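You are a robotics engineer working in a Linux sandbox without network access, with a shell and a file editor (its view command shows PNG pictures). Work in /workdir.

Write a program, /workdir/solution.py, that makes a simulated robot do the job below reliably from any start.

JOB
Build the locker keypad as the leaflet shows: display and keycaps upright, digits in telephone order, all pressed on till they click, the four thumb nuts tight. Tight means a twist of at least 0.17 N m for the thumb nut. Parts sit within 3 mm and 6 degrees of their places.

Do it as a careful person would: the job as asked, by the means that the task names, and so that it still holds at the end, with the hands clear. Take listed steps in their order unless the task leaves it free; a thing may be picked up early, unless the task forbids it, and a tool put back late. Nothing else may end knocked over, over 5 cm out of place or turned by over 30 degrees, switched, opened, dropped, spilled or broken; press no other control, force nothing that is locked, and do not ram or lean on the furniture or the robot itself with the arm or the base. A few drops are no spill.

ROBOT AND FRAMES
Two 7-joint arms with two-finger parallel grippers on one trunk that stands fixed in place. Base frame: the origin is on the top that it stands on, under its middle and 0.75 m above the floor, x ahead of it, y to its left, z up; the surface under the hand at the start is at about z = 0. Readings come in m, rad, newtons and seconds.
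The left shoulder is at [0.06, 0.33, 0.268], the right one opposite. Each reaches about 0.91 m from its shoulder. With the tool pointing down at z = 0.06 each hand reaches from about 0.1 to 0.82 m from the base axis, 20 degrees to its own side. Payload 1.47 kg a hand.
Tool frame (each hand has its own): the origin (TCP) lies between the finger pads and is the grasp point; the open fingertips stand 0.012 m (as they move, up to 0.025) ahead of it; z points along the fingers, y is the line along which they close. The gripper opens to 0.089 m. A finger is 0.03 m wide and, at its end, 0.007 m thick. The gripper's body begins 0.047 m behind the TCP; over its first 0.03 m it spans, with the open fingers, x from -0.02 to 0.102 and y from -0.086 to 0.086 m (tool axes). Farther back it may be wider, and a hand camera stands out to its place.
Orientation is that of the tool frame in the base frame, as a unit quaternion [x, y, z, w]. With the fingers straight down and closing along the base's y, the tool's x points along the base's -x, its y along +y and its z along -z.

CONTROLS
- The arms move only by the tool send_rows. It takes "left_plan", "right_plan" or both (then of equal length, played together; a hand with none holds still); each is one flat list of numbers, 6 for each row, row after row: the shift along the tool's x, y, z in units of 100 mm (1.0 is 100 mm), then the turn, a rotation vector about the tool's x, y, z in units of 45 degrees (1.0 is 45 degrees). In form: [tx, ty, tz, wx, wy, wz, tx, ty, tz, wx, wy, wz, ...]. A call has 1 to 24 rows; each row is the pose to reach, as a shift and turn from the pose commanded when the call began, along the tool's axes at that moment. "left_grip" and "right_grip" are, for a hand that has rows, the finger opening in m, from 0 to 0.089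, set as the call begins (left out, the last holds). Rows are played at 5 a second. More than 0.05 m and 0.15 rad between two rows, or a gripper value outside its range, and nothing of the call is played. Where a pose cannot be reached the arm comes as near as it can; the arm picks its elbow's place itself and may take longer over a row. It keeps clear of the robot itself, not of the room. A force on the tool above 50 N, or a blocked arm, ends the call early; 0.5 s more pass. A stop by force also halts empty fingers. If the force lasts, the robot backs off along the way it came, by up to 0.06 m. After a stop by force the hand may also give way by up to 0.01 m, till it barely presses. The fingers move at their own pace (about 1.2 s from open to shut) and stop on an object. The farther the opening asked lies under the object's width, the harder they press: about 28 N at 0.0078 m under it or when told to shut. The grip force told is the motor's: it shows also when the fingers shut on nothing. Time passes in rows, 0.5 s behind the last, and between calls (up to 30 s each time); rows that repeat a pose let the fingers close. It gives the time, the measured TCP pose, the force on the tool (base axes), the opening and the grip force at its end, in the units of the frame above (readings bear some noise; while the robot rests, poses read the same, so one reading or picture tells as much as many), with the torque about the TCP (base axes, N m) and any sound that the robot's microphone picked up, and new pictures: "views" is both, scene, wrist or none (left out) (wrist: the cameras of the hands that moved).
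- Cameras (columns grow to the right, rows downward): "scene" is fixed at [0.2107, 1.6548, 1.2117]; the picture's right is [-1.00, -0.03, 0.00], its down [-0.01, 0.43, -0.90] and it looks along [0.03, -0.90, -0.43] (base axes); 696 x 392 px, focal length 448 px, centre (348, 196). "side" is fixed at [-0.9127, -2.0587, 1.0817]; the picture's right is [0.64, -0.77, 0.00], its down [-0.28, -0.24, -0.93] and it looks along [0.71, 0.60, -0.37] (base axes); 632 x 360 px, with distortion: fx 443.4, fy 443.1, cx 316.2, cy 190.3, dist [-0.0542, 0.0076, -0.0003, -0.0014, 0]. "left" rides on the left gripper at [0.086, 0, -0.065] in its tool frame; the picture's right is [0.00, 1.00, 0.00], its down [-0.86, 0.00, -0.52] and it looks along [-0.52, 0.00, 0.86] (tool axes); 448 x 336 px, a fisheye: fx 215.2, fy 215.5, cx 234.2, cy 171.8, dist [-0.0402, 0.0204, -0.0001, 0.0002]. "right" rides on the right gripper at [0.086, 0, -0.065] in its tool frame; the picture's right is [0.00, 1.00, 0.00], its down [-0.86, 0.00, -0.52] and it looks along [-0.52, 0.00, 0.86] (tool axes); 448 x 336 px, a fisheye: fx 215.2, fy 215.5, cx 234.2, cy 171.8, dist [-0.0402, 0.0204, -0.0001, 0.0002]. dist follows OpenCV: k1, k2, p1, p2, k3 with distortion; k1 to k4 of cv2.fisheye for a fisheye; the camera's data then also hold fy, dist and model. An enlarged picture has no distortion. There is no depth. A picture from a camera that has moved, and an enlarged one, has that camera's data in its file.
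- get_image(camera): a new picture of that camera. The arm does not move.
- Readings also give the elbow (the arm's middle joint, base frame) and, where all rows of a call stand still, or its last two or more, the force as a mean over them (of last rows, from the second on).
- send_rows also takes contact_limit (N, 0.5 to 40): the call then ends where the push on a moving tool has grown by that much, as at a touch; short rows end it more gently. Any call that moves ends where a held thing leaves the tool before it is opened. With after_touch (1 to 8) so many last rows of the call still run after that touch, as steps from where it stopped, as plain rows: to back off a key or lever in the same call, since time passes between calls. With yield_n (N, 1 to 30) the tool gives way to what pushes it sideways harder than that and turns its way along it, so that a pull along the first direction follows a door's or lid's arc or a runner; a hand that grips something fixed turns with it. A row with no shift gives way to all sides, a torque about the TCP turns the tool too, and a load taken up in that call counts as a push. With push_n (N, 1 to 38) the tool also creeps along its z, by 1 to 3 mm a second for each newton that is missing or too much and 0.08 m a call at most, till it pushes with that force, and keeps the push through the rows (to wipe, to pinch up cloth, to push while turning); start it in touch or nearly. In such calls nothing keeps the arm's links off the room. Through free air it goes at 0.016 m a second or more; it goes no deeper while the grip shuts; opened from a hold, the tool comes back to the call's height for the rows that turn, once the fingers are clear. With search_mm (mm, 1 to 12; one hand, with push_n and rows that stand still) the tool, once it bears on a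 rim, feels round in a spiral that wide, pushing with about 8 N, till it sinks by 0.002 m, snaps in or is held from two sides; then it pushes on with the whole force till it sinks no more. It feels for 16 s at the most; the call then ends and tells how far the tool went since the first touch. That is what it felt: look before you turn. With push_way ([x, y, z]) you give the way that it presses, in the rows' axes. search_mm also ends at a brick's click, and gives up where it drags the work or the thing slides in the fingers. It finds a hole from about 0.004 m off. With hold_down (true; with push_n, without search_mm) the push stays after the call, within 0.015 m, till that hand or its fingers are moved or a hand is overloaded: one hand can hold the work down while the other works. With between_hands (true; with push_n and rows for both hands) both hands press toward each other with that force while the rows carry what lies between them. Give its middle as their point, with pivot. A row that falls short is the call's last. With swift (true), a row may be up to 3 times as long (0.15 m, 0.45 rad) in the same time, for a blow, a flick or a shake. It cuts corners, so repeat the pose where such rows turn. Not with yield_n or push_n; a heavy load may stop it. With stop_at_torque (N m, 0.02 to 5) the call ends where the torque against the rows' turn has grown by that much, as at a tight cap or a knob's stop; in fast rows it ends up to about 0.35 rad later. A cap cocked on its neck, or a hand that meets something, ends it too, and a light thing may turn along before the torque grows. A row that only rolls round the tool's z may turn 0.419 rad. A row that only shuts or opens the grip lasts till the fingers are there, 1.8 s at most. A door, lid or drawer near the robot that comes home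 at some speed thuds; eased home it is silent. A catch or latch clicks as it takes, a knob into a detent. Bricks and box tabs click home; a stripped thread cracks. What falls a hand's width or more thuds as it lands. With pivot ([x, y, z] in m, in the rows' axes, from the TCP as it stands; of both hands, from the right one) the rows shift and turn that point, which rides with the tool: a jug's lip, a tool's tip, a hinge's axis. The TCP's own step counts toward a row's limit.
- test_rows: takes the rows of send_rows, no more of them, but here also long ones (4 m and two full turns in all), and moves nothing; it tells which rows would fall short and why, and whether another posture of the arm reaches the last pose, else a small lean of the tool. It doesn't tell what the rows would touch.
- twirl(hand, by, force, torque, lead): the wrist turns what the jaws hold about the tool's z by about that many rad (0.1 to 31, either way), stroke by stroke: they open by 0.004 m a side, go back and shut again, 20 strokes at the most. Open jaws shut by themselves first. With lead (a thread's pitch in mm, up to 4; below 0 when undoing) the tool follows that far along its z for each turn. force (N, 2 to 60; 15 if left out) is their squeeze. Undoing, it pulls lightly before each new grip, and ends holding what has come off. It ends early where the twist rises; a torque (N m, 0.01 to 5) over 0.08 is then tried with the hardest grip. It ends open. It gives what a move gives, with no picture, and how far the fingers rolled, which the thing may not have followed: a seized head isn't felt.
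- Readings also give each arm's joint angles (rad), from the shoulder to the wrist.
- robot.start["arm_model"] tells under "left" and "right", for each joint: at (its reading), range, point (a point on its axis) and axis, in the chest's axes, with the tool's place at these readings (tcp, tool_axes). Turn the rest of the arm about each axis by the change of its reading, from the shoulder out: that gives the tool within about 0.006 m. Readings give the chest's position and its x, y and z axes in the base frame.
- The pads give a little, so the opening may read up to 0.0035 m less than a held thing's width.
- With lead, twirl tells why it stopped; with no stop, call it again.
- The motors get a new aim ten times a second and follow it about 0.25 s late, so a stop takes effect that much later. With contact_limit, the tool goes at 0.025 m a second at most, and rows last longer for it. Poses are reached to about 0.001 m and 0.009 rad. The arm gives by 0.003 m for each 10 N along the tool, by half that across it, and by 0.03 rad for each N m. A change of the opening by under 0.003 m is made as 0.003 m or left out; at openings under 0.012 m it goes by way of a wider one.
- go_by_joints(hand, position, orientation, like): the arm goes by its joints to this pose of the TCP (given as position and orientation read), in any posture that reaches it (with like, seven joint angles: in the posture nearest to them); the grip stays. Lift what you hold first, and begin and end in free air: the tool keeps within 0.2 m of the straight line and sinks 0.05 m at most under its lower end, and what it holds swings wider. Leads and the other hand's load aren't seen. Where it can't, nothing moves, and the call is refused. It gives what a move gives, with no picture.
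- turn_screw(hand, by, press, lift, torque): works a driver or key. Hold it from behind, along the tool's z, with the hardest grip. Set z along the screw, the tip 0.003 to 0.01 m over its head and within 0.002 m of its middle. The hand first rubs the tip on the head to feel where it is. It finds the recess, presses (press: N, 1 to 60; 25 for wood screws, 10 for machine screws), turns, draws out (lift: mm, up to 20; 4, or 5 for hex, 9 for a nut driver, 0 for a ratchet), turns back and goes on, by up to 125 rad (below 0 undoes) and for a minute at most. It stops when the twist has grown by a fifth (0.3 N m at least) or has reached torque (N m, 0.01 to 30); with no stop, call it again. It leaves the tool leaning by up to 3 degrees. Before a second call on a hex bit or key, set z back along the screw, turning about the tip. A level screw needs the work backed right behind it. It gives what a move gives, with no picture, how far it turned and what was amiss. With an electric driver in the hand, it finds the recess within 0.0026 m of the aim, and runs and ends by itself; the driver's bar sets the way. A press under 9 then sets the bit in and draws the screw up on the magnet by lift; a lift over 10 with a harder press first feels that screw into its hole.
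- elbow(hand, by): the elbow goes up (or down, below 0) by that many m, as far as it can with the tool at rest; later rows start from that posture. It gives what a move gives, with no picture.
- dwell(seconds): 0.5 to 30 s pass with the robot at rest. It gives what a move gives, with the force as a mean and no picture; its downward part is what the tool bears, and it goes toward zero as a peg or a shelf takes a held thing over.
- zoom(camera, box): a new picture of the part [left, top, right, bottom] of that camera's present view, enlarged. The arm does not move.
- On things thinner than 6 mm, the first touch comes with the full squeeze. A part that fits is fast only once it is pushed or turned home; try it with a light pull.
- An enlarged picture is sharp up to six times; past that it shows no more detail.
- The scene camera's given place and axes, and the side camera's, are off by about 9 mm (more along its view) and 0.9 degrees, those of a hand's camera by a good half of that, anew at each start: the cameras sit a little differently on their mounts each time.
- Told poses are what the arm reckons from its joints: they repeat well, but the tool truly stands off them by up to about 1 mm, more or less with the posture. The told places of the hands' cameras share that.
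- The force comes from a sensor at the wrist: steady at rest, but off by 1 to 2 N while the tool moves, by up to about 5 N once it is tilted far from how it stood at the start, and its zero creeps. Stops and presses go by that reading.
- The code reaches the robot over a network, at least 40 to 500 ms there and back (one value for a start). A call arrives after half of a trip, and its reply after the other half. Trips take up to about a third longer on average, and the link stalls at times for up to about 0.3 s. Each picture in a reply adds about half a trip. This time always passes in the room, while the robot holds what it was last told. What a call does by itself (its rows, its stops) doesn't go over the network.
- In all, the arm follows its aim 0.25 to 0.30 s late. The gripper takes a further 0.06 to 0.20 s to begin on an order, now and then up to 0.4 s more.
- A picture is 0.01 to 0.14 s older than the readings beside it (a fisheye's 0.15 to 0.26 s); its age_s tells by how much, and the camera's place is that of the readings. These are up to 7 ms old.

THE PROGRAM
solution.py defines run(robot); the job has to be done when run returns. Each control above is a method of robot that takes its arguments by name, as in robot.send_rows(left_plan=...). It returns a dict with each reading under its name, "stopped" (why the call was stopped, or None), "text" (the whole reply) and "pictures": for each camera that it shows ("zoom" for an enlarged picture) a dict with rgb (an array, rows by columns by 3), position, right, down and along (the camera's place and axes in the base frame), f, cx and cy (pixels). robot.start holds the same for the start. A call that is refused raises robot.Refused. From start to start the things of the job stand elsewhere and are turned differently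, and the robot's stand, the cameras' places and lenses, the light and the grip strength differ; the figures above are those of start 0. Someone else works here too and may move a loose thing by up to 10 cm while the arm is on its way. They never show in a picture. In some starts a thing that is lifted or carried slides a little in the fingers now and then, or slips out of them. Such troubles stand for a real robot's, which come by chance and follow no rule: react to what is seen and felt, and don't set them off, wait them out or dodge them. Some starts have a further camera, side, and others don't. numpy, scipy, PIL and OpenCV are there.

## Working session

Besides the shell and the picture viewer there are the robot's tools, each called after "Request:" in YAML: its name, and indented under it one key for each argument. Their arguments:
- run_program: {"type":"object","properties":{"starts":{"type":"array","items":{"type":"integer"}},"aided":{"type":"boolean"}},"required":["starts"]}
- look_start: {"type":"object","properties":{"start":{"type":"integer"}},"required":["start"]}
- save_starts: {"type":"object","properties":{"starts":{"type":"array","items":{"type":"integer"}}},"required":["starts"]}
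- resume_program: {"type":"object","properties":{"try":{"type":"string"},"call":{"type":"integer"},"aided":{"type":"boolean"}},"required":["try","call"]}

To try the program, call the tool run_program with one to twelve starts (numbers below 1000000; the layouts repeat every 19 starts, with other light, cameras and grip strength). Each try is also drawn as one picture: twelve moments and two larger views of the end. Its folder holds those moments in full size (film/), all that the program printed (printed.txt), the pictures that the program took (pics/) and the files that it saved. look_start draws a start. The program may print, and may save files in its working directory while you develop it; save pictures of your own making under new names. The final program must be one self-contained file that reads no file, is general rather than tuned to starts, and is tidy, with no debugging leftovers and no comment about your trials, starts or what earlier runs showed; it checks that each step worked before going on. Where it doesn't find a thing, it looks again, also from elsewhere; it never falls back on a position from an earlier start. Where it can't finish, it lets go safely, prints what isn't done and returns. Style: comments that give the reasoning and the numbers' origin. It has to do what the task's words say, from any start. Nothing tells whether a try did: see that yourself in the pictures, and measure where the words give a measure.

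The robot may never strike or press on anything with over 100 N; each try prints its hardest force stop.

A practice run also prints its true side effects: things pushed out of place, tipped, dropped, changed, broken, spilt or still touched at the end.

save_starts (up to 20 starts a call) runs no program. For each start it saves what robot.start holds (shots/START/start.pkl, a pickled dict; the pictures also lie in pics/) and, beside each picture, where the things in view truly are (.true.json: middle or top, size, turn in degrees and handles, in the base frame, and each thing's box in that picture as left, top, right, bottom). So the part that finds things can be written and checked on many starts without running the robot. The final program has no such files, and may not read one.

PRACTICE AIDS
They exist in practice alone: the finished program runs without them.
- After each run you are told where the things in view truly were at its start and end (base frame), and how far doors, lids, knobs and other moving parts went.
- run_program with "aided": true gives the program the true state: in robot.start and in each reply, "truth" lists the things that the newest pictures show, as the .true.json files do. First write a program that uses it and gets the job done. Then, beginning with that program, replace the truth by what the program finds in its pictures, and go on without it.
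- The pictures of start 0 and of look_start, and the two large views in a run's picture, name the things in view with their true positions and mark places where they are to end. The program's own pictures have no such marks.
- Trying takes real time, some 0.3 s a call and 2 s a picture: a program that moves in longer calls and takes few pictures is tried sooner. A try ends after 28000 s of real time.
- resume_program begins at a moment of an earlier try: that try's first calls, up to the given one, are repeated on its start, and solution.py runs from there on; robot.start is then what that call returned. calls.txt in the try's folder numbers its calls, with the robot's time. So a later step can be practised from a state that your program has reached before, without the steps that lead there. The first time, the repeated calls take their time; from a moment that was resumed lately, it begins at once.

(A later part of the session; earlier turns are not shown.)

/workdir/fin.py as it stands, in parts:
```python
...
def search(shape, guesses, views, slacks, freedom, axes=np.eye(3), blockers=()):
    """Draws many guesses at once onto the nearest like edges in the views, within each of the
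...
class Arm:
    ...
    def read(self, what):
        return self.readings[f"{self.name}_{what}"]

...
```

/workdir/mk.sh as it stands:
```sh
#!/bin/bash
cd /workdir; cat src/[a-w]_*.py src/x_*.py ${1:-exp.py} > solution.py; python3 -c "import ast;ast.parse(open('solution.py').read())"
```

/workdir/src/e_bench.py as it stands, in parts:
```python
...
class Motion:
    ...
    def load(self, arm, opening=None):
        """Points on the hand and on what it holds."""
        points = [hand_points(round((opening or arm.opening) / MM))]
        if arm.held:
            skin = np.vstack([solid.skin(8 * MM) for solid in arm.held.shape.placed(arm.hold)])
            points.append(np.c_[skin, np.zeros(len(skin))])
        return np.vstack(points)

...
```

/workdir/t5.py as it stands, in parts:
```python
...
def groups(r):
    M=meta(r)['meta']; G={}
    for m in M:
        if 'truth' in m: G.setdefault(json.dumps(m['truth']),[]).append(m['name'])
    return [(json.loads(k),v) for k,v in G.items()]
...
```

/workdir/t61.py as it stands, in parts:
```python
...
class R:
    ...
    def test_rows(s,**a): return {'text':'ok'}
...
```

```bash
cd /workdir; grep -v -E '^roll|find big' runs/044_start96/log.txt | awk -F'[][ ]' '$2>=125 && $2<=320' | cut -c1-170 | head -100
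```

```text
[130 194 377] big (369.52 415.14 22.55 | yaw -0.07 lean 0.10 0.01) 1.0
[130 194 377] grips [np.float64(1.0), np.float64(1.4), np.float64(2.9), np.float64(3.7)]
[132 199 383] grip (369.43 331.39 50.34 | yaw 179.93 lean -0.21 -179.99) lean 0 hold (-0.0 -83.8 27.8 | p 0.0 r 0.0) 0.0179 strain 0
[133 199 384] last look (369.70 414.87 22.65 | yaw -0.07 lean 0.11 -0.00) 0.99
[136 204 390] gripped 0.0029 [ 0.2   0.28 -0.03]
[138 206 395] hold (0.2 -83.8 27.8 | p 0.0 r 0.0) -> (0.5 -82.9 29.0 | p 0.0 r -0.9) 0.95
[141 209 401] hold (0.5 -82.9 29.0 | p 0.0 r -0.9) -> (0.4 -83.0 28.9 | p 0.1 r -0.9) 0.98
[142 209 403] keypad (361.70 179.35 12.00 | yaw -0.05 lean 0.00 0.00) 0.8
[146 215 413]    rel (0.22 -0.44 18.09 | yaw 0.04 lean -0.08 -0.02) [0.1, 0.2, -3.8] 0
[146 215 413]    pre False
[147 218 417]    rel (0.88 -1.07 12.80 | yaw -0.19 lean 0.27 -0.48) [0.1, 0.5, -1.3] 0
[148 221 425]    rel (0.73 -0.10 10.45 | yaw -0.07 lean 5.31 -0.38) [0.1, -0.2, -0.1] 0
[149 221 426] hold (0.4 -83.0 28.9 | p 0.1 r -0.9) -> (0.2 -82.9 27.8 | p -0.3 r -0.3) 0.98
[149 221 427]    rel (0.53 -0.34 11.47 | yaw -0.01 lean 5.85 -0.81) [0.1, -0.2, -0.1] 0
[149 221 427] AGAIN
[153 225 436] hold (0.2 -82.9 27.8 | p -0.3 r -0.3) -> (0.3 -82.8 28.6 | p -0.4 r -0.8) 0.99
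[154 225 437] keypad (361.57 179.14 12.00 | yaw -0.03 lean 0.00 0.00) 0.8
[157 231 446]    rel (0.26 -0.13 19.88 | yaw -0.13 lean 0.10 0.02) [0.2, 0.1, -3.7] 0
[157 231 446]    pre False
[158 233 452]    rel (0.71 0.25 12.68 | yaw -0.02 lean 1.13 -0.44) [-0.2, -0.1, -1.3] 0
[159 236 460]    rel (0.08 0.12 10.24 | yaw 0.19 lean 4.23 -0.90) [0.7, -1.1, -1.5] 0
[160 236 461] hold (0.3 -82.8 28.6 | p -0.4 r -0.8) -> (0.4 -83.0 27.3 | p -0.8 r 0.0) 0.95
[160 236 461]    rel (0.23 0.24 11.56 | yaw 0.10 lean 5.05 -1.23) [0.7, -1.1, -1.5] 0
[160 236 461] AGAIN
[164 240 469] hold (0.4 -83.0 27.3 | p -0.8 r 0.0) -> (0.6 -82.8 28.8 | p -0.8 r -1.0) 0.99
[165 240 471] keypad (361.66 179.44 12.00 | yaw -0.03 lean 0.00 0.00) 0.8
[168 246 478]    rel (-0.01 0.66 19.47 | yaw -0.24 lean 0.26 0.09) [0.3, -0.2, -3.6] 0
[168 246 478]    pre False
[169 248 482]    rel (0.70 0.37 15.44 | yaw -0.25 lean 0.72 0.09) [0.0, -0.2, -1.0] 0
[170 251 489]    rel (0.57 -0.00 10.81 | yaw 0.17 lean 4.96 -1.06) [0.1, -1.5, -0.4] 0
[171 251 491] hold (0.6 -82.8 28.8 | p -0.8 r -1.0) -> (0.4 -82.9 28.2 | p -0.7 r -0.4) 0.97
[171 251 491]    rel (0.36 -0.01 11.47 | yaw 0.06 lean 5.53 -0.98) [0.1, -1.5, -0.4] 0
[171 251 491] AGAIN
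[172 254 495] TROUBLE the front plate would not go home 
[176 260 504] set down (369.33 331.75 50.06 | yaw 107.79 lean -105.85 -144.45) lean 1 part (369.70 414.87 22.65 | yaw -0.07 lean 0.11 -0.00) drop 0
[184 278 526]    elbow
[202 292 590] survey (200.17 178.55 11.99 | yaw 0.08 lean 0.01 0.00) [('f', [369.0, 416.0]), ('k', [277.0, -285.0]), ('k', [179.0, -270.0]), ('k', [176.0, -132.0]), ('k',
[202 292 590] ===== front plate left (369.12 416.23 22.81 | yaw 0.06 lean 0.51 0.03)
[208 326 616] big (369.94 416.12 22.63 | yaw 0.03 lean 0.19 -0.06) 0.99
[208 326 616] grips [np.float64(0.8), np.float64(1.2), np.float64(4.2), np.float64(5.0)]
[210 331 620] grip (369.95 332.37 50.41 | yaw -179.97 lean -0.09 179.94) lean 0 hold (-0.0 -83.8 27.8 | p 0.0 r 0.0) 0.0179 strain 0
[211 331 622] last look (370.03 415.97 22.69 | yaw 0.01 lean 0.19 -0.05) 0.99
[214 336 627] gripped 0.0032 [ 0.13  0.08 -0.18]
[216 338 632] hold (0.1 -83.8 27.6 | p 0.0 r 0.0) -> (0.3 -82.9 28.8 | p 0.3 r -0.9) 0.92
[219 340 638] hold (0.3 -82.9 28.8 | p 0.3 r -0.9) -> (0.0 -82.8 28.7 | p 0.3 r -0.9) 0.98
[220 340 640] keypad (361.44 179.85 12.02 | yaw -0.01 lean 0.00 -0.00) 0.77
[223 346 647]    rel (0.40 0.13 19.62 | yaw -0.11 lean 0.02 -0.13) [0.3, 0.1, -3.9] 0
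[223 346 647]    pre False
[224 348 652]    rel (0.16 0.29 13.92 | yaw -0.11 lean 0.36 -0.24) [0.0, -0.5, -1.0] 0
[225 352 661]    rel (0.20 -0.18 10.35 | yaw 0.14 lean 5.06 0.67) [0.5, -1.5, -1.3] 0
[226 352 662] hold (0.0 -82.8 28.7 | p 0.3 r -0.9) -> (0.4 -82.8 27.8 | p -1.3 r -0.3) 0.97
[226 352 662]    rel (0.53 -0.33 11.29 | yaw 0.05 lean 5.64 -0.99) [0.5, -1.5, -1.3] 0
[226 352 662] AGAIN
[230 357 671] hold (0.4 -82.8 27.8 | p -1.3 r -0.3) -> (0.5 -83.0 28.8 | p -1.3 r -1.0) 0.97
[231 357 672] keypad (361.49 179.81 12.00 | yaw -0.05 lean 0.00 0.00) 0.83
[235 363 682]    rel (0.23 -0.53 18.40 | yaw -0.07 lean 0.01 0.17) [0.3, 0.0, -3.9] 0
[235 363 682]    pre False
[236 366 687]    rel (0.63 -0.01 12.64 | yaw -0.20 lean 0.92 -0.29) [0.4, -0.7, -1.6] 0
[237 369 695]    rel (-0.91 -0.01 4.31 | yaw 0.02 lean 2.53 1.08) [0.5, -0.1, -1.8] 0
[238 369 697] hold (0.5 -83.0 28.8 | p -1.3 r -1.0) -> (0.6 -82.9 27.1 | p -2.4 r -0.0) 0.92
[238 369 697]    rel (-0.73 -0.20 6.00 | yaw 0.01 lean 3.53 -0.04) [0.5, -0.1, -1.8] 0
[238 369 697] AGAIN
[242 373 704] hold (0.6 -82.9 27.1 | p -2.4 r -0.0) -> (0.6 -82.6 28.9 | p -2.4 r -0.9) 0.98
[243 373 707] keypad (361.40 179.68 12.00 | yaw -0.01 lean 0.00 0.00) 0.8
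[248 380 717]    rel (0.18 0.04 19.54 | yaw 0.19 lean 0.09 0.16) [0.4, 0.3, -3.9] 0
[248 380 717]    pre False
[249 384 724]    rel (-0.25 0.36 5.06 | yaw 0.05 lean 1.01 -0.41) [-0.3, -0.4, -1.7] 0
[250 402 759]    rel (-0.12 2.56 3.05 | yaw -1.80 lean 2.23 0.14) [-4.0, 3.5, 6.5] 0
[251 402 760] hold (0.6 -82.6 28.9 | p -2.4 r -0.9) -> (-1.2 -82.9 28.3 | p -2.5 r -1.1) 0.96
[251 402 760]    rel (-1.90 2.88 3.65 | yaw -0.66 lean 2.11 0.03) [-4.0, 3.5, 6.5] 0
[251 402 760] AGAIN
[252 404 764] TROUBLE the front plate would not go home 
[256 410 772] set down (370.29 332.45 49.16 | yaw 124.35 lean -84.68 -155.73) lean 3 part (370.03 415.97 22.69 | yaw 0.01 lean 0.19 -0.05) drop 0
[281 439 842] survey (200.17 178.55 11.99 | yaw 0.08 lean 0.01 0.00) [('f', [371.0, 416.0]), ('k', [182.0, 52.0]), ('k', [175.0, -131.0]), ('k', [277.0, -285.0]), ('k', [
[281 439 842] ===== front plate left (371.21 416.24 23.47 | yaw -1.04 lean 0.08 0.06)
[287 473 873] big (371.64 416.48 22.53 | yaw -1.07 lean 0.22 0.01) 0.98
[287 473 874] grips [np.float64(0.5), np.float64(0.9), np.float64(4.1), np.float64(4.6)]
[289 477 877] grip (370.08 332.74 50.31 | yaw 178.93 lean -3.36 -179.96) lean 0 hold (-0.0 -83.8 27.8 | p 0.0 r 0.0) 0.0179 strain 0
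[290 477 878] last look (371.76 416.26 22.69 | yaw -1.08 lean 0.22 -0.00) 0.97
[293 481 884] gripped 0.0029 [-0.72  0.18  0.02]
[295 484 889] hold (-0.7 -83.8 27.8 | p 0.0 r 0.0) -> (-0.6 -82.9 28.9 | p 0.2 r -0.9) 0.94
[298 486 895] hold (-0.6 -82.9 28.9 | p 0.2 r -0.9) -> (-0.5 -82.8 28.7 | p 0.2 r -0.9) 0.98
[299 486 896] keypad (359.35 183.16 12.00 | yaw -0.37 lean 0.00 0.00) 0.97
[305 494 909]    rel (-0.69 -0.38 17.90 | yaw 0.24 lean 0.00 0.21) [0.2, 0.3, -3.9] 0
[305 494 909]    pre False
[306 498 916]    rel (0.09 -0.52 0.77 | yaw 0.12 lean 0.12 -0.02) [0.5, 0.4, -2.7] 0
[314 505 926] keypad (359.22 183.55 12.00 | yaw -0.22 lean 0.00 0.00) 0.97
[314 505 926] seated (-0.00 -0.08 28.64 | yaw 0.03 lean 0.12 0.04) 0.98
[314 505 926] CHECKPOINT 314 4 rss 224 cpu 127
[314 505 926] ===== thumb nut left (309.58 578.54 16.00 | yaw -4.73 lean 0.00 0.00)
[320 511 933] examine thumb nut (311.64 579.29 21.74 | yaw 11.63 lean 0.05 -0.50) 0.71 2
[320 511 933]    way up [np.float64(2.36), np.float64(1.53)] [np.float64(1.0), np.float64(0.84)]
[320 511 933] stud (137, 66) left [  9.49 139.49]
[320 511 935] grips [np.float64(0.1), np.float64(0.1), np.float64(0.1), np.float64(0.2), np.float64(0.3), np.float64(0.3), np.float64(0.4), np.float64(0.4)]
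```

```bash
cd /workdir; grep -n -v -E '^roll|find big' runs/044_start106/log.txt | awk -F'[][ ]' '($2>=490 && $2<=569) || /twirl/' | cut -c1-260 | tail -52 | head -45; grep -n '^roll' runs/044_start106/log.txt | tail -3 | cut -c1-200; sed -n '548,575p' runs/044_start106/calls.txt | tr '\n' ';'; ls runs/044_start96 | grep keypad | grep '^o' | head -12
```

```text
171:twirl t 472.7 left [498.5 145.5  68.8] F [-0.17, -0.46, -0.03] M [0.08, -0.01, -0.01] open 0.0372 gf 0.0 STOP the twist at the wrist rose to the torque asked for {'fingers rolled': 0.017, 'strokes': 2}
219:twirl t 623.6 left [499.1  14.4  69.6] F [-0.23, -1.03, 0.09] M [0.16, -0.02, -0.02] open 0.0372 gf 0.0 STOP the twist at the wrist rose to the torque asked for {'fingers rolled': 1.134, 'strokes': 2}
287:twirl t 821.4 left [225.3 146.4  69.4] F [0.22, -0.69, 0.1] M [0.1, 0.06, 0.0] open 0.0372 gf 0.0 STOP the twist at the wrist rose to the torque asked for {'fingers rolled': 0.524, 'strokes': 2}
333:[490 912 1476]    test: left hand would fall short: row 2, 3, 4, 5, 6, 7 (row 2: joint 6, 7 at its end (1 is at the shoulder); short by 0.002 m and 0.227 rad; another posture of the ar
334:[491 912 1477]    test: left hand would fall short: row 1, 2, 3, 4 (row 1: joint 6, 7 at its end (1 is at the shoulder); short by 0.011 m and 0.209 rad; another posture of the arm reac
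335:[492 912 1477]    test: left hand would fall short: row 2, 3, 4, 5, 6 (row 2: joint 6, 7 at its end (1 is at the shoulder); short by 0.001 m and 0.209 rad; another posture of the arm r
336:[493 912 1477]    test: left hand would fall short: row 1, 2, 3 (row 1: joint 6, 7 at its end (1 is at the shoulder); short by 0.019 m and 0.14 rad; another posture of the arm reaches 
337:[494 912 1477]    test: left hand would fall short: row 2, 3, 4, 5 (row 2: joint 6, 7 at its end (1 is at the shoulder); short by 0.002 m and 0.157 rad; another posture of the arm reac
338:[495 912 1478]    reach grip the thumb nut 5 False 1
339:[497 915 1479]    elbow
340:[497 916 1479] grip (429.95 488.98 41.76 | yaw 165.96 lean 0.00 -0.00) lean 0 hold (0.0 0.0 20.6 | p 0.0 r 0.0) 0.0401 strain 0
341:[498 916 1481] last look (430.00 488.93 21.15 | yaw -3.22 lean 0.01 0.00) 0.97
342:[501 921 1485] gripped 0.0245 [-0.27 -0.13  0.52]
343:[503 923 1489] hold (-0.3 0.0 21.1 | p 0.0 r 0.0) -> (-0.5 -0.1 21.4 | p -0.3 r -0.2) 1.0
344:[503 923 1490]    way up [np.float64(1.76), np.float64(0.61)] [np.float64(1.0), np.float64(0.77)]
345:[506 929 1500]    elbow
346:[507 931 1501] hold (-0.5 -0.1 21.4 | p -0.3 r -0.2) -> (-0.7 0.1 21.1 | p -0.2 r -0.3) 1.0
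347:[509 931 1505] keypad (362.37 79.98 12.04 | yaw 0.12 lean 0.00 -0.01) 0.91
348:[513 937 1512]    rel (0.17 -0.65 16.92 | yaw -0.16 lean -0.23 -0.17) [-0.1, -0.7, -0.2] 0
349:[513 937 1512]    pre False
350:[514 939 1515]    rel (0.11 -0.58 11.12 | yaw -0.16 lean -0.23 -0.17) [0.3, -0.7, 0.9] 0
351:[516 943 1526] hold (-0.7 0.1 21.1 | p -0.2 r -0.3) -> (-0.2 0.4 20.5 | p -0.4 r -0.2) 1.0
352:[516 943 1526]    rel (-1.37 0.02 5.08 | yaw -0.16 lean 0.08 -0.51) [0.7, -1.0, 0.9] 0
353:[518 943 1529] keypad (362.01 79.85 12.11 | yaw 0.15 lean 0.01 -0.00) 0.89
354:[518 943 1529]    beside? [-0.68  1.15  5.08]
355:[521 950 1538]    test: left hand would fall short: row 12, 13, 14, 15, 16 (row 12: joint 6, 7 at its end (1 is at the shoulder); short by 0.002 m and 0.14 rad; another posture of the 
356:[522 950 1539]    test: left hand would fall short: row 13, 14, 15, 16 (row 13: joint 6, 7 at its end (1 is at the shoulder); short by 0.001 m and 0.087 rad; another posture of the arm
357:[523 950 1540]    test: left hand would fall short: row 12, 13 (row 12: joint 6, 7 at its end (1 is at the shoulder); short by 0.001 m and 0.209 rad; another posture of the arm reaches
358:[524 950 1540]    test: left hand would fall short: row 13 (row 13: joint 6, 7 at its end (1 is at the shoulder); short by 0.0 m and 0.07 rad; another posture of the arm reaches the la
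381:twirl t 1042.9 left [224.6  15.   69.4] F [0.13, -0.57, -0.01] M [0.12, 0.01, 0.0] open 0.0372 gf 0.0 STOP the twist at the wrist rose to the torque asked for {'fingers rolled': 0.175, 'strokes': 2}
382:[548 1043 1711] turned 38.20507457497299
383:[549 1045 1712] CHECKPOINT 549 8 rss 220 cpu 148
384:[549 1045 1712] ===== keycap right (320.49 -303.97 16.00 | yaw 35.59 lean 0.00 0.00)
385:[550 1045 1713]    test: left hand would fall short: row 5, 6, 7 (row 5: joint 6, 7 at its end (1 is at the shoulder); short by 0.045 m and 0.105 rad; another posture of the arm reaches
386:[551 1045 1713]    test: left hand would fall short: row 7, 8, 9, 10 (row 7: joint 6, 7 at its end (1 is at the shoulder); short by 0.068 m and 0.14 rad; another posture of the arm reac
387:[552 1045 1714]    test: left hand would fall short: row 7, 8, 9, 10, 11 (row 7: joint 6, 7 at its end (1 is at the shoulder); short by 0.043 m and 0.087 rad; another posture of the arm
388:[553 1045 1714]    test: left hand would fall short: row 9, 10, 11, 12, 13 (row 9: joint 6, 7 at its end (1 is at the shoulder); short by 0.05 m and 0.0 rad; another posture of the arm 
389:[554 1045 1715]    test: left hand would fall short: row 8, 9, 10, 11, 12, 13 (row 8: joint 6, 7 at its end (1 is at the shoulder); short by 0.024 m and 0.0 rad; another posture of the 
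390:[555 1045 1716]    test: left hand would fall short: row 8, 9, 10, 11, 12, 13 (row 8: joint 6, 7 at its end (1 is at the shoulder); short by 0.001 m and 0.244 rad; another posture of th
391:[556 1045 1716]    test: left hand would fall short: row 11, 12, 13, 14, 15, 16 (row 11: joint 6, 7 at its end (1 is at the shoulder); short by 0.001 m and 0.244 rad; another posture of
392:[556 1045 1716]    unwind
393:[559 1048 1720]    elbow
394:[562 1052 1722]    test: left hand would fall short: row 2, 3, 4 (row 2: joint 6, 7 at its end (1 is at the shoulder); short by 0.005 m and 0.017 rad; another posture of the arm reaches
395:[563 1052 1722]    test: left hand would fall short: row 3, 4, 5, 6 (row 3: joint 6, 7 at its end (1 is at the shoulder); short by 0.015 m and 0.087 rad; another posture of the arm reac
396:[564 1052 1722]    test: left hand would fall short: row 4, 5, 6, 7, 8 (row 4: joint 6, 7 at its end (1 is at the shoulder); short by 0.012 m and 0.07 rad; another posture of the arm re
378:roll t 1023.9 left [225.   14.6  69.8] F [-0.4, -0.8, -0.2] M [0.12, -0.04, -0.01] open 0.0341 gf 0.0  
379:roll t 1027.5 left [224.7  14.8  69.7] F [-0.2, -0.6, -0.2] M [0.17, -0.07, -0.14] open 0.024 gf 18.1 STOP stopped in row 12 (left hand): the torque grew by the amount asked; the commanded pose is
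380:roll t 1029.9 left [225.1  14.7  69.6] F [0.5, -0.8, -0.1] M [0.1, 0.07, 0.0] open 0.0343 gf 0.1  
548 1042.9 s twirl;549 1044.9 s send_rows;550 1045.0 s test_rows;551 1045.1 s test_rows;552 1045.2 s test_rows;553 1045.3 s test_rows;554 1045.4 s test_rows;555 1045.5 s test_rows;556 1045.6 s test_rows;557 1045.7 s test_rows;558 1048.5 s send_rows;559 1049.6 s elbow;560 1049.7 s test_rows;561 1051.5 s send_rows;562 1051.6 s test_rows;563 1051.7 s test_rows;564 1051.8 s test_rows;565 1051.8 s test_rows;566 1051.9 s test_rows;567 1052.0 s test_rows;568 1052.1 s test_rows;569 1052.2 s test_rows;570 1052.3 s test_rows;571 1052.4 s test_rows;572 1052.5 s test_rows;573 1052.5 s test_rows;574 1052.6 s test_rows;575 1052.7 s test_rows;o014_keypad.jpg
o015_keypad.jpg
o016_keypad.jpg
o025_keypad.jpg
o026_keypad.jpg
o032_keypad.jpg
o035_keypad.jpg
o038_keypad.jpg
o053_keypad.jpg
o056_keypad.jpg
o059_keypad.jpg
o074_keypad.jpg
```

```bash
cd /workdir; grep -n -v -E '^roll|find big' runs/044_start106/log.txt | awk -F'[][ ]' '($2>=455 && $2<=491)' | cut -c1-200 | tail -22; cat mont.py | head -20; python3 - <<'EOF'
import cv2,numpy as np
ims=[cv2.resize(cv2.imread(f'/workdir/runs/044_start96/o{k:03d}_keypad.jpg'),None,fx=1.5,fy=1.5,interpolation=cv2.INTER_CUBIC) for k in (32,74)]
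cv2.imwrite('/workdir/m1.png',np.hstack(ims))
EOF
```

```text
313:[466 894 1452]    elbow
314:[466 895 1452] set down (421.49 473.50 37.50 | yaw -120.00 lean -99.59 57.50) lean 65 part (430.65 490.12 22.01 | yaw 60.01 lean -5.51 3.09) drop 0.008843100719966787
315:[473 906 1464]    elbow
316:[475 908 1465]    test: left hand would fall short: row 5, 6, 7, 8 (row 5: joint 6, 7 at its end (1 is at the shoulder); short by 0.017 m and 0.279 rad; another posture of the arm reac
317:[476 908 1466]    test: left hand would fall short: row 6, 7, 8, 9, 10 (row 6: joint 6, 7 at its end (1 is at the shoulder); short by 0.017 m and 0.279 rad; another posture of the arm 
318:[477 908 1466]    test: left hand would fall short: row 5, 6, 7 (row 5: joint 6, 7 at its end (1 is at the shoulder); short by 0.006 m and 0.122 rad; another posture of the arm reaches
319:[478 908 1467]    test: left hand would fall short: row 6, 7, 8, 9 (row 6: joint 6, 7 at its end (1 is at the shoulder); short by 0.006 m and 0.122 rad; another posture of the arm reac
320:[479 908 1467]    test: left hand would fall short: row 5, 6, 7 (row 5: joint 6, 7 at its end (1 is at the shoulder); short by 0.02 m and 0.244 rad; another posture of the arm reaches 
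321:[480 908 1468]    test: left hand would fall short: row 6, 7, 8, 9 (row 6: joint 6, 7 at its end (1 is at the shoulder); short by 0.02 m and 0.244 rad; another posture of the arm reach
322:[481 908 1468]    reach a good view 3 False 1
323:[483 911 1471]    elbow
324:[484 912 1472] examine thumb nut (429.96 488.98 21.25 | yaw -2.96 lean 0.70 -0.02) 0.69 2
325:[484 912 1472]    way up [np.float64(2.43), np.float64(1.72)] [np.float64(0.99), np.float64(0.83)]
326:[484 912 1473] stud (-137, -66) left [-42.36 277.64]
327:[484 912 1473] grips [np.float64(0.2), np.float64(0.3), np.float64(0.4), np.float64(0.5), np.float64(0.6), np.float64(0.7), np.float64(0.8), np.float64(0.9)]
328:[485 912 1474]    test: left hand would fall short: row 1, 2, 3, 4, 5, 6, 7 (row 1: joint 6, 7 at its end (1 is at the shoulder); short by 0.005 m and 0.244 rad; another posture of the
329:[486 912 1475]    test: left hand would fall short: row 2, 3, 4, 5, 6, 7, 8, 9 (row 2: joint 6, 7 at its end (1 is at the shoulder); short by 0.002 m and 0.244 rad; another posture of 
330:[487 912 1475]    test: left hand would fall short: row 1, 2, 3, 4, 5, 6 (row 1: joint 6, 7 at its end (1 is at the shoulder); short by 0.006 m and 0.227 rad; another posture of the ar
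331:[488 912 1476]    test: left hand would fall short: row 2, 3, 4, 5, 6, 7, 8 (row 2: joint 6, 7 at its end (1 is at the shoulder); short by 0.002 m and 0.227 rad; another posture of the
332:[489 912 1476]    test: left hand would fall short: row 1, 2, 3, 4, 5 (row 1: joint 6, 7 at its end (1 is at the shoulder); short by 0.008 m and 0.227 rad; another posture of the arm r
333:[490 912 1476]    test: left hand would fall short: row 2, 3, 4, 5, 6, 7 (row 2: joint 6, 7 at its end (1 is at the shoulder); short by 0.002 m and 0.227 rad; another posture of the ar
334:[491 912 1477]    test: left hand would fall short: row 1, 2, 3, 4 (row 1: joint 6, 7 at its end (1 is at the shoulder); short by 0.011 m and 0.209 rad; another posture of the arm reac
import sys,cv2,numpy as np
def mont(files,out,cols=3,rot=False,scale=1.0):
    ims=[cv2.imread(f) if isinstance(f,str) else f for f in files]
    if rot: ims=[cv2.rotate(i,cv2.ROTATE_180) for i in ims]
    if scale!=1: ims=[cv2.resize(i,None,fx=scale,fy=scale,interpolation=cv2.INTER_AREA if scale<1 else cv2.INTER_CUBIC) for i in ims]
    h=max(i.shape[0] for i in ims);w=max(i.shape[1] for i in ims)
    rows=(len(ims)+cols-1)//cols
    M=np.zeros((rows*h,cols*w,3),np.uint8)
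    for k,i in enumerate(ims):
        M[k//cols*h:k//cols*h+i.shape[0],k%cols*w:k%cols*w+i.shape[1]]=i
        if isinstance(files[k],str): cv2.putText(M,files[k].split('/')[-1][:-4],(k%cols*w+2,k//cols*h+12),0,0.4,(0,255,255),1)
    cv2.imwrite(out,M)
if __name__=='__main__':
    mont(sys.argv[5:],sys.argv[1],int(sys.argv[2]),int(sys.argv[3]),float(sys.argv[4]))
```

View /workdir/m1.png

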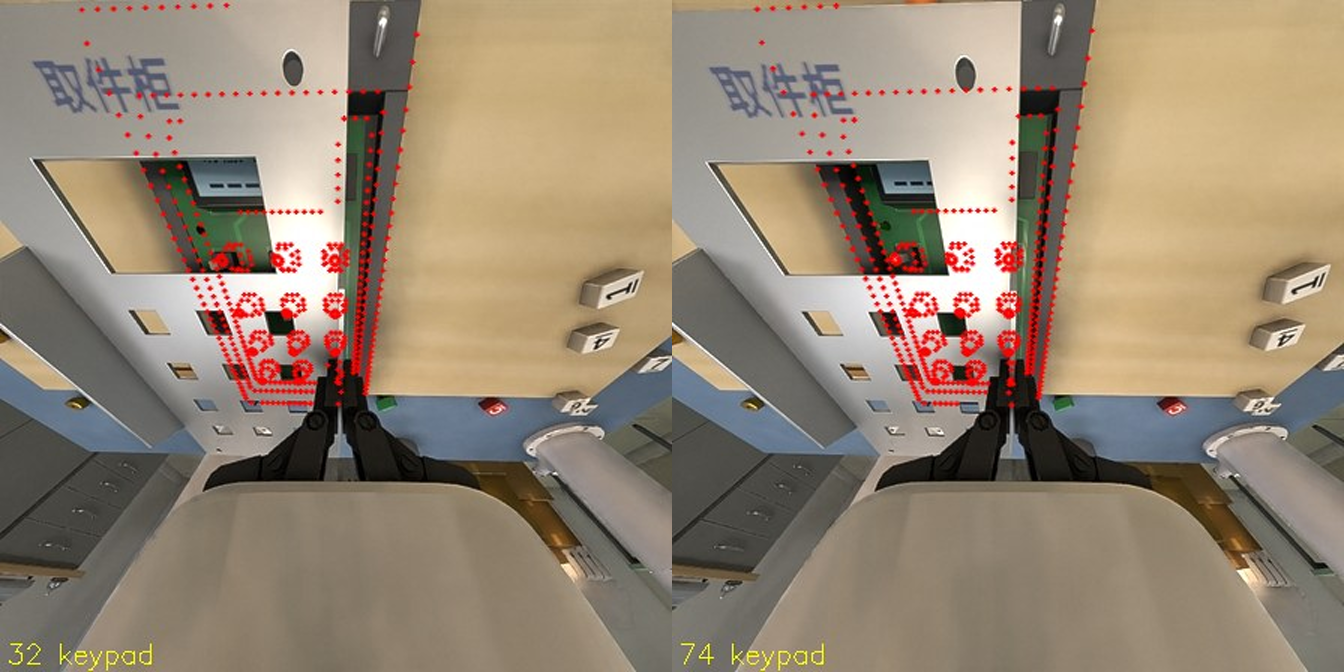

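```bash
cd /workdir; cat > t73.py <<'EOF'
import glob,re
for d in sorted(glob.glob('runs/03[6-9]_start*/log.txt')+glob.glob('runs/044_start*/log.txt')):
    L=open(d).read().split('\n'); on=False; out=[]; prev=''
    for l in L:
        if '===== ' in l:
            on='front plate' in l
            if on: out.append('|'+l.split()[6][0]+' was '+prev)
        m=re.search(r'keypad \((\S+) (\S+) \S+ \| yaw (\S+).*\) (\S+)',l)
        if m: prev='%s %s %s'%m.groups()[:3]
        if not on: continue
        if m: out.append('K(%s %s %s) %s'%m.groups())
        m=re.search(r'rel \((\S+) (\S+) (\S+) \| yaw (\S+) lean (\S+)',l)
        if m and float(m.group(3))<16.5: out.append('z%.0f'%float(m.group(3))+('(%s %s %s)'%(m.group(1),m.group(2),m.group(4)) if float(m.group(3))<3 else ''))
        if 'AGAIN' in l: out.append('AGAIN')
    print(d[5:-8],' '.join(out)[:330])
EOF
python3 t73.py
```

```text
037_start57 |l was 338.82 -9.13 172.54 K(338.77 -8.94 172.55) 0.65 K(371.11 210.60 -0.06) 0.23 K(251.81 2.53 172.45) 0.36 |l was 251.81 2.53 172.45 K(339.22 -8.91 -7.13) 0.31 K(427.42 32.66 88.25) 0.14 K(260.12 52.83 83.23) 0.14 |l was 260.12 52.83 83.23 K(338.71 -9.58 172.67) 0.93 z3 z3(1.21 -0.09 -0.93) z3(1.21 -0.09 -0.93) K(339.77 -9.47
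037_start60 |l was 362.05 79.50 -0.08 K(361.76 80.07 0.02) 0.73 z1(-0.25 1.15 -0.10) z1(-0.25 1.15 -0.10) z1(-0.25 1.15 -0.10) K(362.16 79.06 -0.11) 0.9
037_start62 |l was 362.52 79.98 0.15 K(362.00 80.57 0.18) 0.9 z1(0.14 0.56 0.00) z1(0.14 0.56 0.00) z1(0.14 0.56 0.00) K(361.93 80.36 0.15) 0.96
037_start63 
037_start64 |l was 362.70 -19.75 -0.02 K(362.52 -19.96 0.14) 0.81 z1(1.06 0.46 0.06) z1(1.06 0.46 0.06) z1(1.06 0.46 0.06) K(362.22 -21.09 0.07) 0.94
037_start65 |l was 351.72 214.64 -176.19 K(345.19 213.02 -175.27) 0.84 z9 z8 z8 AGAIN K(343.24 215.49 -175.97) 0.92 z7 z-0(1.03 2.35 0.72) z-0(1.03 2.35 0.72) K(342.13 215.78 -175.28) 0.85
037_start66 |l was 362.01 80.16 0.02 K(362.61 78.44 -0.20) 0.38 K(282.83 143.12 89.96) 0.14 K(363.13 186.18 -0.45) 0.26 |l was 363.13 186.18 -0.45 K(365.06 80.30 0.06) 0.87 z15 z1(-2.86 -0.02 0.20) z1(-2.86 -0.02 0.20) K(365.62 79.81 0.22) 0.83
037_start67 |l was 362.38 -20.27 -0.04 K(362.11 -20.22 0.13) 0.84 z1(-0.30 0.14 -0.00) z1(-0.30 0.14 -0.00) z1(-0.30 0.14 -0.00) K(362.59 -20.90 0.08) 0.92
037_start68 |l was 361.29 80.15 0.08 K(360.17 78.75 0.07) 0.42 K(281.21 130.46 89.79) 0.14 K(449.61 131.66 91.26) 0.16 |l was 449.61 131.66 91.26 K(361.53 80.55 -0.04) 0.85 z14 z-1(-3.05 -0.19 0.38) z-1(-3.05 -0.19 0.38) K(362.43 80.78 -0.05) 0.87 K(357.84 78.78 0.07) 0.35 K(447.76 79.73 0.22) 0.26 K(264.92 79.81 179.71) 0.22 |l was 264.92 
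037_start70 |l was 361.57 -20.39 0.00 K(360.29 -20.40 0.27) 0.98 z-0(0.54 1.02 -0.06) z-0(0.54 1.02 -0.06) z-0(0.54 1.02 -0.06) K(360.41 -20.54 0.28) 0.96
037_start74 
037_start75 |l was 361.86 180.16 -0.05 K(361.72 180.09 0.02) 0.92 z1(-0.28 -0.09 -0.06) z1(-0.28 -0.09 -0.06) z1(-0.28 -0.09 -0.06) K(361.66 179.67 -0.06) 0.99
038_start76 |l was 339.14 -9.50 172.51 K(335.05 -9.09 173.06) 0.94 z0(-1.16 0.21 0.28) K(335.01 -9.87 173.20) 0.93
038_start79 |l was 362.08 79.31 0.02 K(362.86 79.06 0.04) 0.89 z1(-0.20 -0.14 -0.33) K(362.57 78.27 -0.18) 0.95
038_start81 |l was 361.82 80.11 0.02 K(361.48 80.43 0.12) 0.83 z6 z3(-5.63 -1.96 1.02) z3(-5.63 -1.96 1.02) K(358.06 78.35 -0.08) 0.96
038_start82 |l was 362.06 -69.83 0.06 K(358.52 -67.75 0.63) 0.84 z0(-0.06 0.24 0.01) K(358.29 -68.23 0.55) 0.93
038_start83 |l was 361.99 -20.07 0.06 K(362.09 -20.13 0.27) 0.79 z1(0.26 0.06 -0.07) K(361.77 -21.63 0.15) 0.88
038_start84 |l was 352.55 215.36 -175.98 K(324.20 202.20 -173.05) 0.69 K(323.01 407.47 -178.03) 0.24 K(420.80 214.15 6.88) 0.46 |l was 420.80 214.15 6.88 K(321.65 407.79 -178.33) 0.24 K(324.12 202.22 -173.02) 0.72 K(417.67 411.48 1.74) 0.24 |l was 417.67 411.48 1.74 K(324.27 202.14 -172.98) 0.72 K(323.86 406.51 -177.70) 0.22 K(418.36 411.30
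038_start85 |l was 362.59 80.59 0.19 K(361.89 81.01 0.46) 0.78 z16 z-1(-1.39 -0.36 0.03) z-1(-1.39 -0.36 0.03) K(361.95 80.44 0.31) 0.93
038_start86 |l was 362.02 -19.78 0.06 K(361.61 -19.30 0.20) 0.92 z1(0.65 0.33 0.24) K(361.61 -19.35 0.27) 0.94
038_start87 |l was 361.35 80.09 0.07 K(361.32 80.23 0.13) 0.78 z0(-0.51 -0.41 0.04) z0(-0.51 -0.41 0.04) K(360.52 79.85 0.06) 0.91
038_start89 |l was 362.14 -18.82 -0.03 K(361.96 -19.70 0.06) 0.96 z0(0.11 0.06 0.22) K(361.09 -19.25 0.23) 0.98
038_start93 |l was 361.90 80.35 -0.02 K(361.45 80.50 0.06) 0.79 z5 z2(-1.91 -0.72 -0.09) z2(-1.91 -0.72 -0.09) K(359.49 80.28 -0.22) 0.89
038_start94 |l was 361.82 180.63 0.13 K(359.82 178.40 -0.38) 0.39 K(440.28 241.21 87.94) 0.16 K(272.90 242.99 90.24) 0.18 |l was 272.90 242.99 90.24 K(360.71 179.28 -0.22) 0.92 z0(-0.64 0.15 -0.07) K(360.57 179.49 -0.14) 0.95
039_start102 |l was 362.22 -19.21 0.07 K(361.66 -18.76 0.34) 0.76 z8 z-0(-1.53 -0.12 0.67) z-0(-1.53 -0.12 0.67) K(360.93 -19.30 0.81) 0.93
039_start103 |l was 353.08 214.50 -175.97 K(349.60 213.19 -175.15) 0.86 z16 z0(2.96 -0.64 0.15) z0(2.96 -0.64 0.15) K(347.05 212.97 -174.98) 0.97
039_start106 |l was 361.48 80.29 0.04 K(361.97 80.69 0.12) 0.76 z15 z-1(-0.50 0.79 0.38) z-1(-0.50 0.79 0.38) K(360.54 81.30 0.22) 0.89
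039_start107 |l was 361.88 180.54 0.00 K(362.16 180.43 0.13) 0.87 z1(0.72 -0.76 0.02) K(362.74 179.52 0.03) 0.94
039_start109 |l was 362.29 -19.25 0.10 K(361.99 -18.82 0.31) 0.81 z0(-0.24 -0.44 -0.31) K(362.69 -19.60 0.04) 0.92
039_start110 |l was 362.31 -69.74 0.09 K(362.23 -69.65 0.07) 0.96 z-0(-0.45 -0.31 0.30) K(362.16 -70.10 0.18) 0.93
039_start111 |l was 360.81 179.60 0.03 K(362.92 179.01 -0.18) 0.68 K(370.83 414.28 -0.29) 0.23 K(266.37 179.34 179.81) 0.45 K(362.19 178.89 -0.10) 0.69 K(362.94 179.87 -0.47) 0.55 K(365.83 183.67 -0.45) 0.39 K(359.42 179.57 0.62) 0.35 K(362.88 176.86 0.70) 0.54 K(364.62 178.93 -0.18) 0.53 K(361.33 178.29 -0.22) 0.57 K(363.93 178.28 -0.65) 0.
039_start112 |l was 361.10 79.09 -0.02 K(358.22 79.22 -0.01) 0.96 z14 z-0(2.13 -0.60 -0.12) z-0(2.13 -0.60 -0.12) K(360.44 78.85 -0.23) 0.94
039_start95 |l was 338.94 -9.17 172.50 K(339.47 -9.33 172.53) 0.98 z0(0.62 -0.65 -0.22) K(339.41 -8.94 172.40) 0.82
039_start96 |l was 361.30 179.41 -0.17 K(362.60 179.01 -0.05) 0.91 z0(0.07 -0.05 0.01) K(362.54 180.70 0.00) 0.91
039_start97 |l was 361.50 80.27 0.01 K(361.13 80.78 0.03) 0.8 z5 z1(-2.32 0.32 -2.69) z1(-2.32 0.32 -2.69) K(358.13 81.23 -2.14) 0.86
039_start99 
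044_start102 |l was 362.09 -19.22 0.04 K(361.98 -18.77 0.20) 0.76 z10 z1(-4.34 4.19 -0.41) z1(-4.34 4.19 -0.41) K(356.90 -14.69 -0.75) 0.9
044_start103 |l was 353.26 215.12 -175.94 K(348.48 213.48 -175.32) 0.92 z14 z8 z9 AGAIN K(341.68 212.90 -175.32) 0.87 z14 z-0(-5.98 0.35 0.15) z-0(-5.98 0.35 0.15) K(348.33 212.39 -175.28) 0.97
044_start106 |l was 363.59 79.83 -0.14 K(361.74 80.26 0.17) 0.96 z1(-0.34 0.31 0.17) K(362.49 79.85 0.20) 0.97
044_start107 |l was 361.77 180.28 -0.01 K(361.75 180.21 0.08) 0.9 z-0(-0.01 -1.21 -0.10) K(361.88 179.90 -0.01) 0.94
044_start109 |l was 362.13 -19.11 0.07 K(361.79 -18.97 0.22) 0.84 z1(-0.69 -0.37 -0.06) K(361.90 -19.43 0.26) 0.96
044_start110 |l was 362.72 -69.96 0.11 K(362.19 -69.63 0.16) 0.92 z-0(0.03 0.13 -0.28) K(362.39 -69.55 -0.09) 0.94
044_start96 |l was 361.54 179.38 -0.13 K(361.70 179.35 -0.05) 0.8 z13 z10 z11 AGAIN K(361.57 179.14 -0.03) 0.8 z13 z10 z12 AGAIN K(361.66 179.44 -0.03) 0.8 z15 z11 z11 AGAIN K(360.76 182.23 0.63) 0.56 K(368.88 417.51 0.17) 0.34 K(360.27 182.34 0.58) 0.55 K(360.59 181.15 0.35) 0.57 K(359.70 183.37 0.51) 0.53 K(361.53 182.89 1.07) 0.5 K(359.4
044_start99 
```

```bash
cd /workdir; cat > expj.py <<'EOF'

def run(robot):
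    s = robot.start
    np.set_printoptions(precision=4)
    print(s['t'], s['left_position'], s['left_orientation'], s['left_joint angles'], s['left_elbow'], s['right_joint angles'])
    if s['t'] < 400:
        r = robot.get_image(camera='left')
        for t in r['truth'] if isinstance(r['truth'], list) else r['truth'].items():
            if any(w in str(t) for w in ('housing', 'plate', 'board', 'display')): print(str(t)[:300])
        return
    print(robot.test_rows(left_plan=[0, 0, 0, 0, 0, 2.0])['text'])
    print(robot.test_rows(left_plan=[0, 0, 0, 0, 0, -2.0])['text'])
EOF
./mk.sh expj.py; python3 -c "
import pickle
s=pickle.load(open('shots/126/start.pkl','rb'))
for n in ('left','right'): print(n,{k:v for k,v in s['arm_model'][n].items() if k in ('at','range')})
"
```

```text
left {'at': [0.96848, -0.38746, -0.32062, 2.15496, -0.122, 1.35734, -2.44538], 'range': [[-3.05433, 3.05433], [-2.02458, 2.05949], [-3.05433, 3.05433], [-0.05236, 3.15905], [-3.05433, 3.05433], [-1.65806, 3.10669], [-3.05433, 3.05433]]}
right {'at': [1.05575, -0.37839, -0.38153, 2.10033, -0.14155, 1.39609, -2.41588], 'range': [[-3.05433, 3.05433], [-2.02458, 2.05949], [-3.05433, 3.05433], [-0.05236, 3.15905], [-3.05433, 3.05433], [-1.65806, 3.10669], [-3.05433, 3.05433]]}
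```

Request:
resume_program:
  try: "044_start96"
  call: 146
  aided: true

```text
start 96: the program ran to its end; ended at 215 s after 1 calls; force stops 0; side effects: keypad plate is still touched; picture: runs/045_start96/film.png
truly, at the start (base frame, m): grey keypad housing middle [0.37, 0.18, 0.032], turned -90.0 degrees; green circuit board middle [0.36, -0.01, 0.025], turned -90.0 degrees; front plate middle [0.37, 0.415, 0.035], turned -90.0 degrees; display middle [0.472, 0.611, 0.021], turned 130.0 degrees; thumb nut middle [0.161, 0.454, 0.008], turned -119.0 degrees; thumb nut middle [0.164, 0.503, 0.008], turned -39.0 degrees; thumb nut middle [0.312, 0.579, 0.02], turned -97.0 degrees; thumb nut middle [0.16, 0.61, 0.008], turned 115.0 degrees; one keycap middle [0.374, -0.134, 0.02], turned 31.0 degrees; two keycap middle [0.176, -0.272, 0.008], turned 5.0 degrees; three keycap middle [0.532, -0.076, 0.02], turned 170.0 degrees; four keycap middle [0.317, -0.164, 0.02], turned 115.0 degrees; five keycap middle [0.55, -0.215, 0.02], turned 82.0 degrees; six keycap middle [0.204, -0.223, 0.02], turned 105.0 degrees; seven keycap middle [0.275, -0.289, 0.008], turned -78.0 degrees; eight keycap middle [0.445, -0.171, 0.02], turned -74.0 degrees
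truly, at the end (base frame, m): grey keypad housing middle [0.37, 0.18, 0.032], turned -90.0 degrees; green circuit board middle [0.36, 0.181, 0.043], turned -89.0 degrees; front plate middle [0.362, 0.18, 0.071], turned -90.0 degrees; display middle [0.454, 0.183, 0.041], turned -89.0 degrees; thumb nut middle [0.161, 0.454, 0.008], turned -119.0 degrees; thumb nut middle [0.164, 0.503, 0.008], turned -39.0 degrees; thumb nut middle [0.312, 0.579, 0.02], turned -97.0 degrees; thumb nut middle [0.16, 0.61, 0.008], turned 115.0 degrees; one keycap middle [0.374, -0.134, 0.02], turned 31.0 degrees; two keycap middle [0.176, -0.272, 0.008], turned 5.0 degrees; three keycap middle [0.532, -0.076, 0.02], turned 170.0 degrees; four keycap middle [0.317, -0.164, 0.02], turned 115.0 degrees; five keycap middle [0.55, -0.215, 0.02], turned 82.0 degrees; six keycap middle [0.204, -0.223, 0.02], turned 105.0 degrees; seven keycap middle [0.275, -0.289, 0.008], turned -78.0 degrees; eight keycap middle [0.445, -0.171, 0.02], turned -74.0 degrees
215.1 [0.3611, 0.0956, 0.0863] [1.0, -0.002, 0.001, -0.007] [0.81, -0.038, -0.145, 2.541, -0.03, 0.646, 0.686] [0.0941, 0.3061, 0.563] [0.513, -0.702, -0.255, 2.468, -0.171, 1.363, -1.213]
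{'name': 'grey keypad housing', 'centre': [0.37, 0.18, 0.032], 'size': [0.17, 0.316, 0.04], 'yaw': -90.0, 'tilt': 0, 'foot_top_z': [0.012, 0.052]}
{'name': 'green circuit board', 'centre': [0.36, 0.181, 0.043], 'size': [0.136, 0.24, 0.026], 'yaw': -89.0, 'tilt': 6, 'foot_top_z': [0.023, 0.063]}
{'name': 'front plate', 'centre': [0.362, 0.18, 0.071], 'size': [0.17, 0.3, 0.03], 'yaw': -90.0, 'tilt': 0, 'foot_top_z': [0.055, 0.086]}
{'name': 'display', 'centre': [0.454, 0.183, 0.041], 'size': [0.09, 0.04, 0.018], 'yaw': -89.0, 'tilt': 6, 'foot_top_z': [0.028, 0.055]}
```

Request:
resume_program:
  try: "044_start106"
  call: 561

```text
start 106: the program ran to its end; ended at 1052 s after 2 calls; force stops 0; side effects: none; picture: runs/046_start106/film.png
truly, at the start (base frame, m): grey keypad housing middle [0.37, 0.08, 0.032], turned -90.0 degrees; green circuit board middle [0.36, -0.11, 0.025], turned -90.0 degrees; front plate middle [0.37, 0.315, 0.035], turned -90.0 degrees; display middle [0.521, 0.477, 0.021], turned 21.0 degrees; thumb nut middle [0.157, 0.525, 0.008], turned 94.0 degrees; thumb nut middle [0.21, 0.431, 0.02], turned -153.0 degrees; thumb nut middle [0.296, 0.546, 0.008], turned 144.0 degrees; thumb nut middle [0.325, 0.449, 0.02], turned 116.0 degrees; one keycap middle [0.557, -0.281, 0.02], turned 25.0 degrees; two keycap middle [0.184, -0.208, 0.015], turned -137.0 degrees; three keycap middle [0.509, -0.173, 0.02], turned -177.0 degrees; four keycap middle [0.205, -0.274, 0.02], turned -157.0 degrees; five keycap middle [0.5, -0.365, 0.02], turned -172.0 degrees; six keycap middle [0.257, -0.326, 0.02], turned -80.0 degrees; seven keycap middle [0.321, -0.305, 0.02], turned -144.0 degrees; eight keycap middle [0.403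, -0.39, 0.008], turned 117.0 degrees
truly, at the end (base frame, m): grey keypad housing middle [0.37, 0.08, 0.032], turned -90.0 degrees; green circuit board middle [0.362, 0.081, 0.037], turned -90.0 degrees; front plate middle [0.363, 0.08, 0.053], turned -90.0 degrees; display middle [0.456, 0.08, 0.035], turned -91.0 degrees; thumb nut middle [0.225, 0.015, 0.048], turned -169.0 degrees; thumb nut middle [0.225, 0.147, 0.048], turned 172.0 degrees; thumb nut middle [0.499, 0.014, 0.048], turned -96.0 degrees; thumb nut middle [0.499, 0.146, 0.048], turned 21.0 degrees; one keycap middle [0.557, -0.281, 0.02], turned 25.0 degrees; two keycap middle [0.184, -0.208, 0.015], turned -137.0 degrees; three keycap middle [0.509, -0.173, 0.02], turned -177.0 degrees; four keycap middle [0.205, -0.274, 0.02], turned -157.0 degrees; five keycap middle [0.5, -0.365, 0.02], turned -172.0 degrees; six keycap middle [0.257, -0.326, 0.02], turned -80.0 degrees; seven keycap middle [0.321, -0.305, 0.02], turned -144.0 degrees; eight keycap middle [0.403, -0.39, 0.008], turned 117.0 degrees
1051.5 [0.4405, 0.2798, 0.2197] [1.0, 0.001, 0.0, 0.001] [-0.791, 0.452, 1.225, 1.812, 2.688, -1.204, -2.566] [0.196, 0.3968, 0.5241] [-2.95, 0.71, 2.864, 2.47, -0.18, 1.363, -1.553]
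left hand would fall short: row 1 (row 1: joint 6, 7 at its end (1 is at the shoulder); short by 0.001 m and 0.506 rad; another posture of the arm reaches the last pose)
every row is in reach
```

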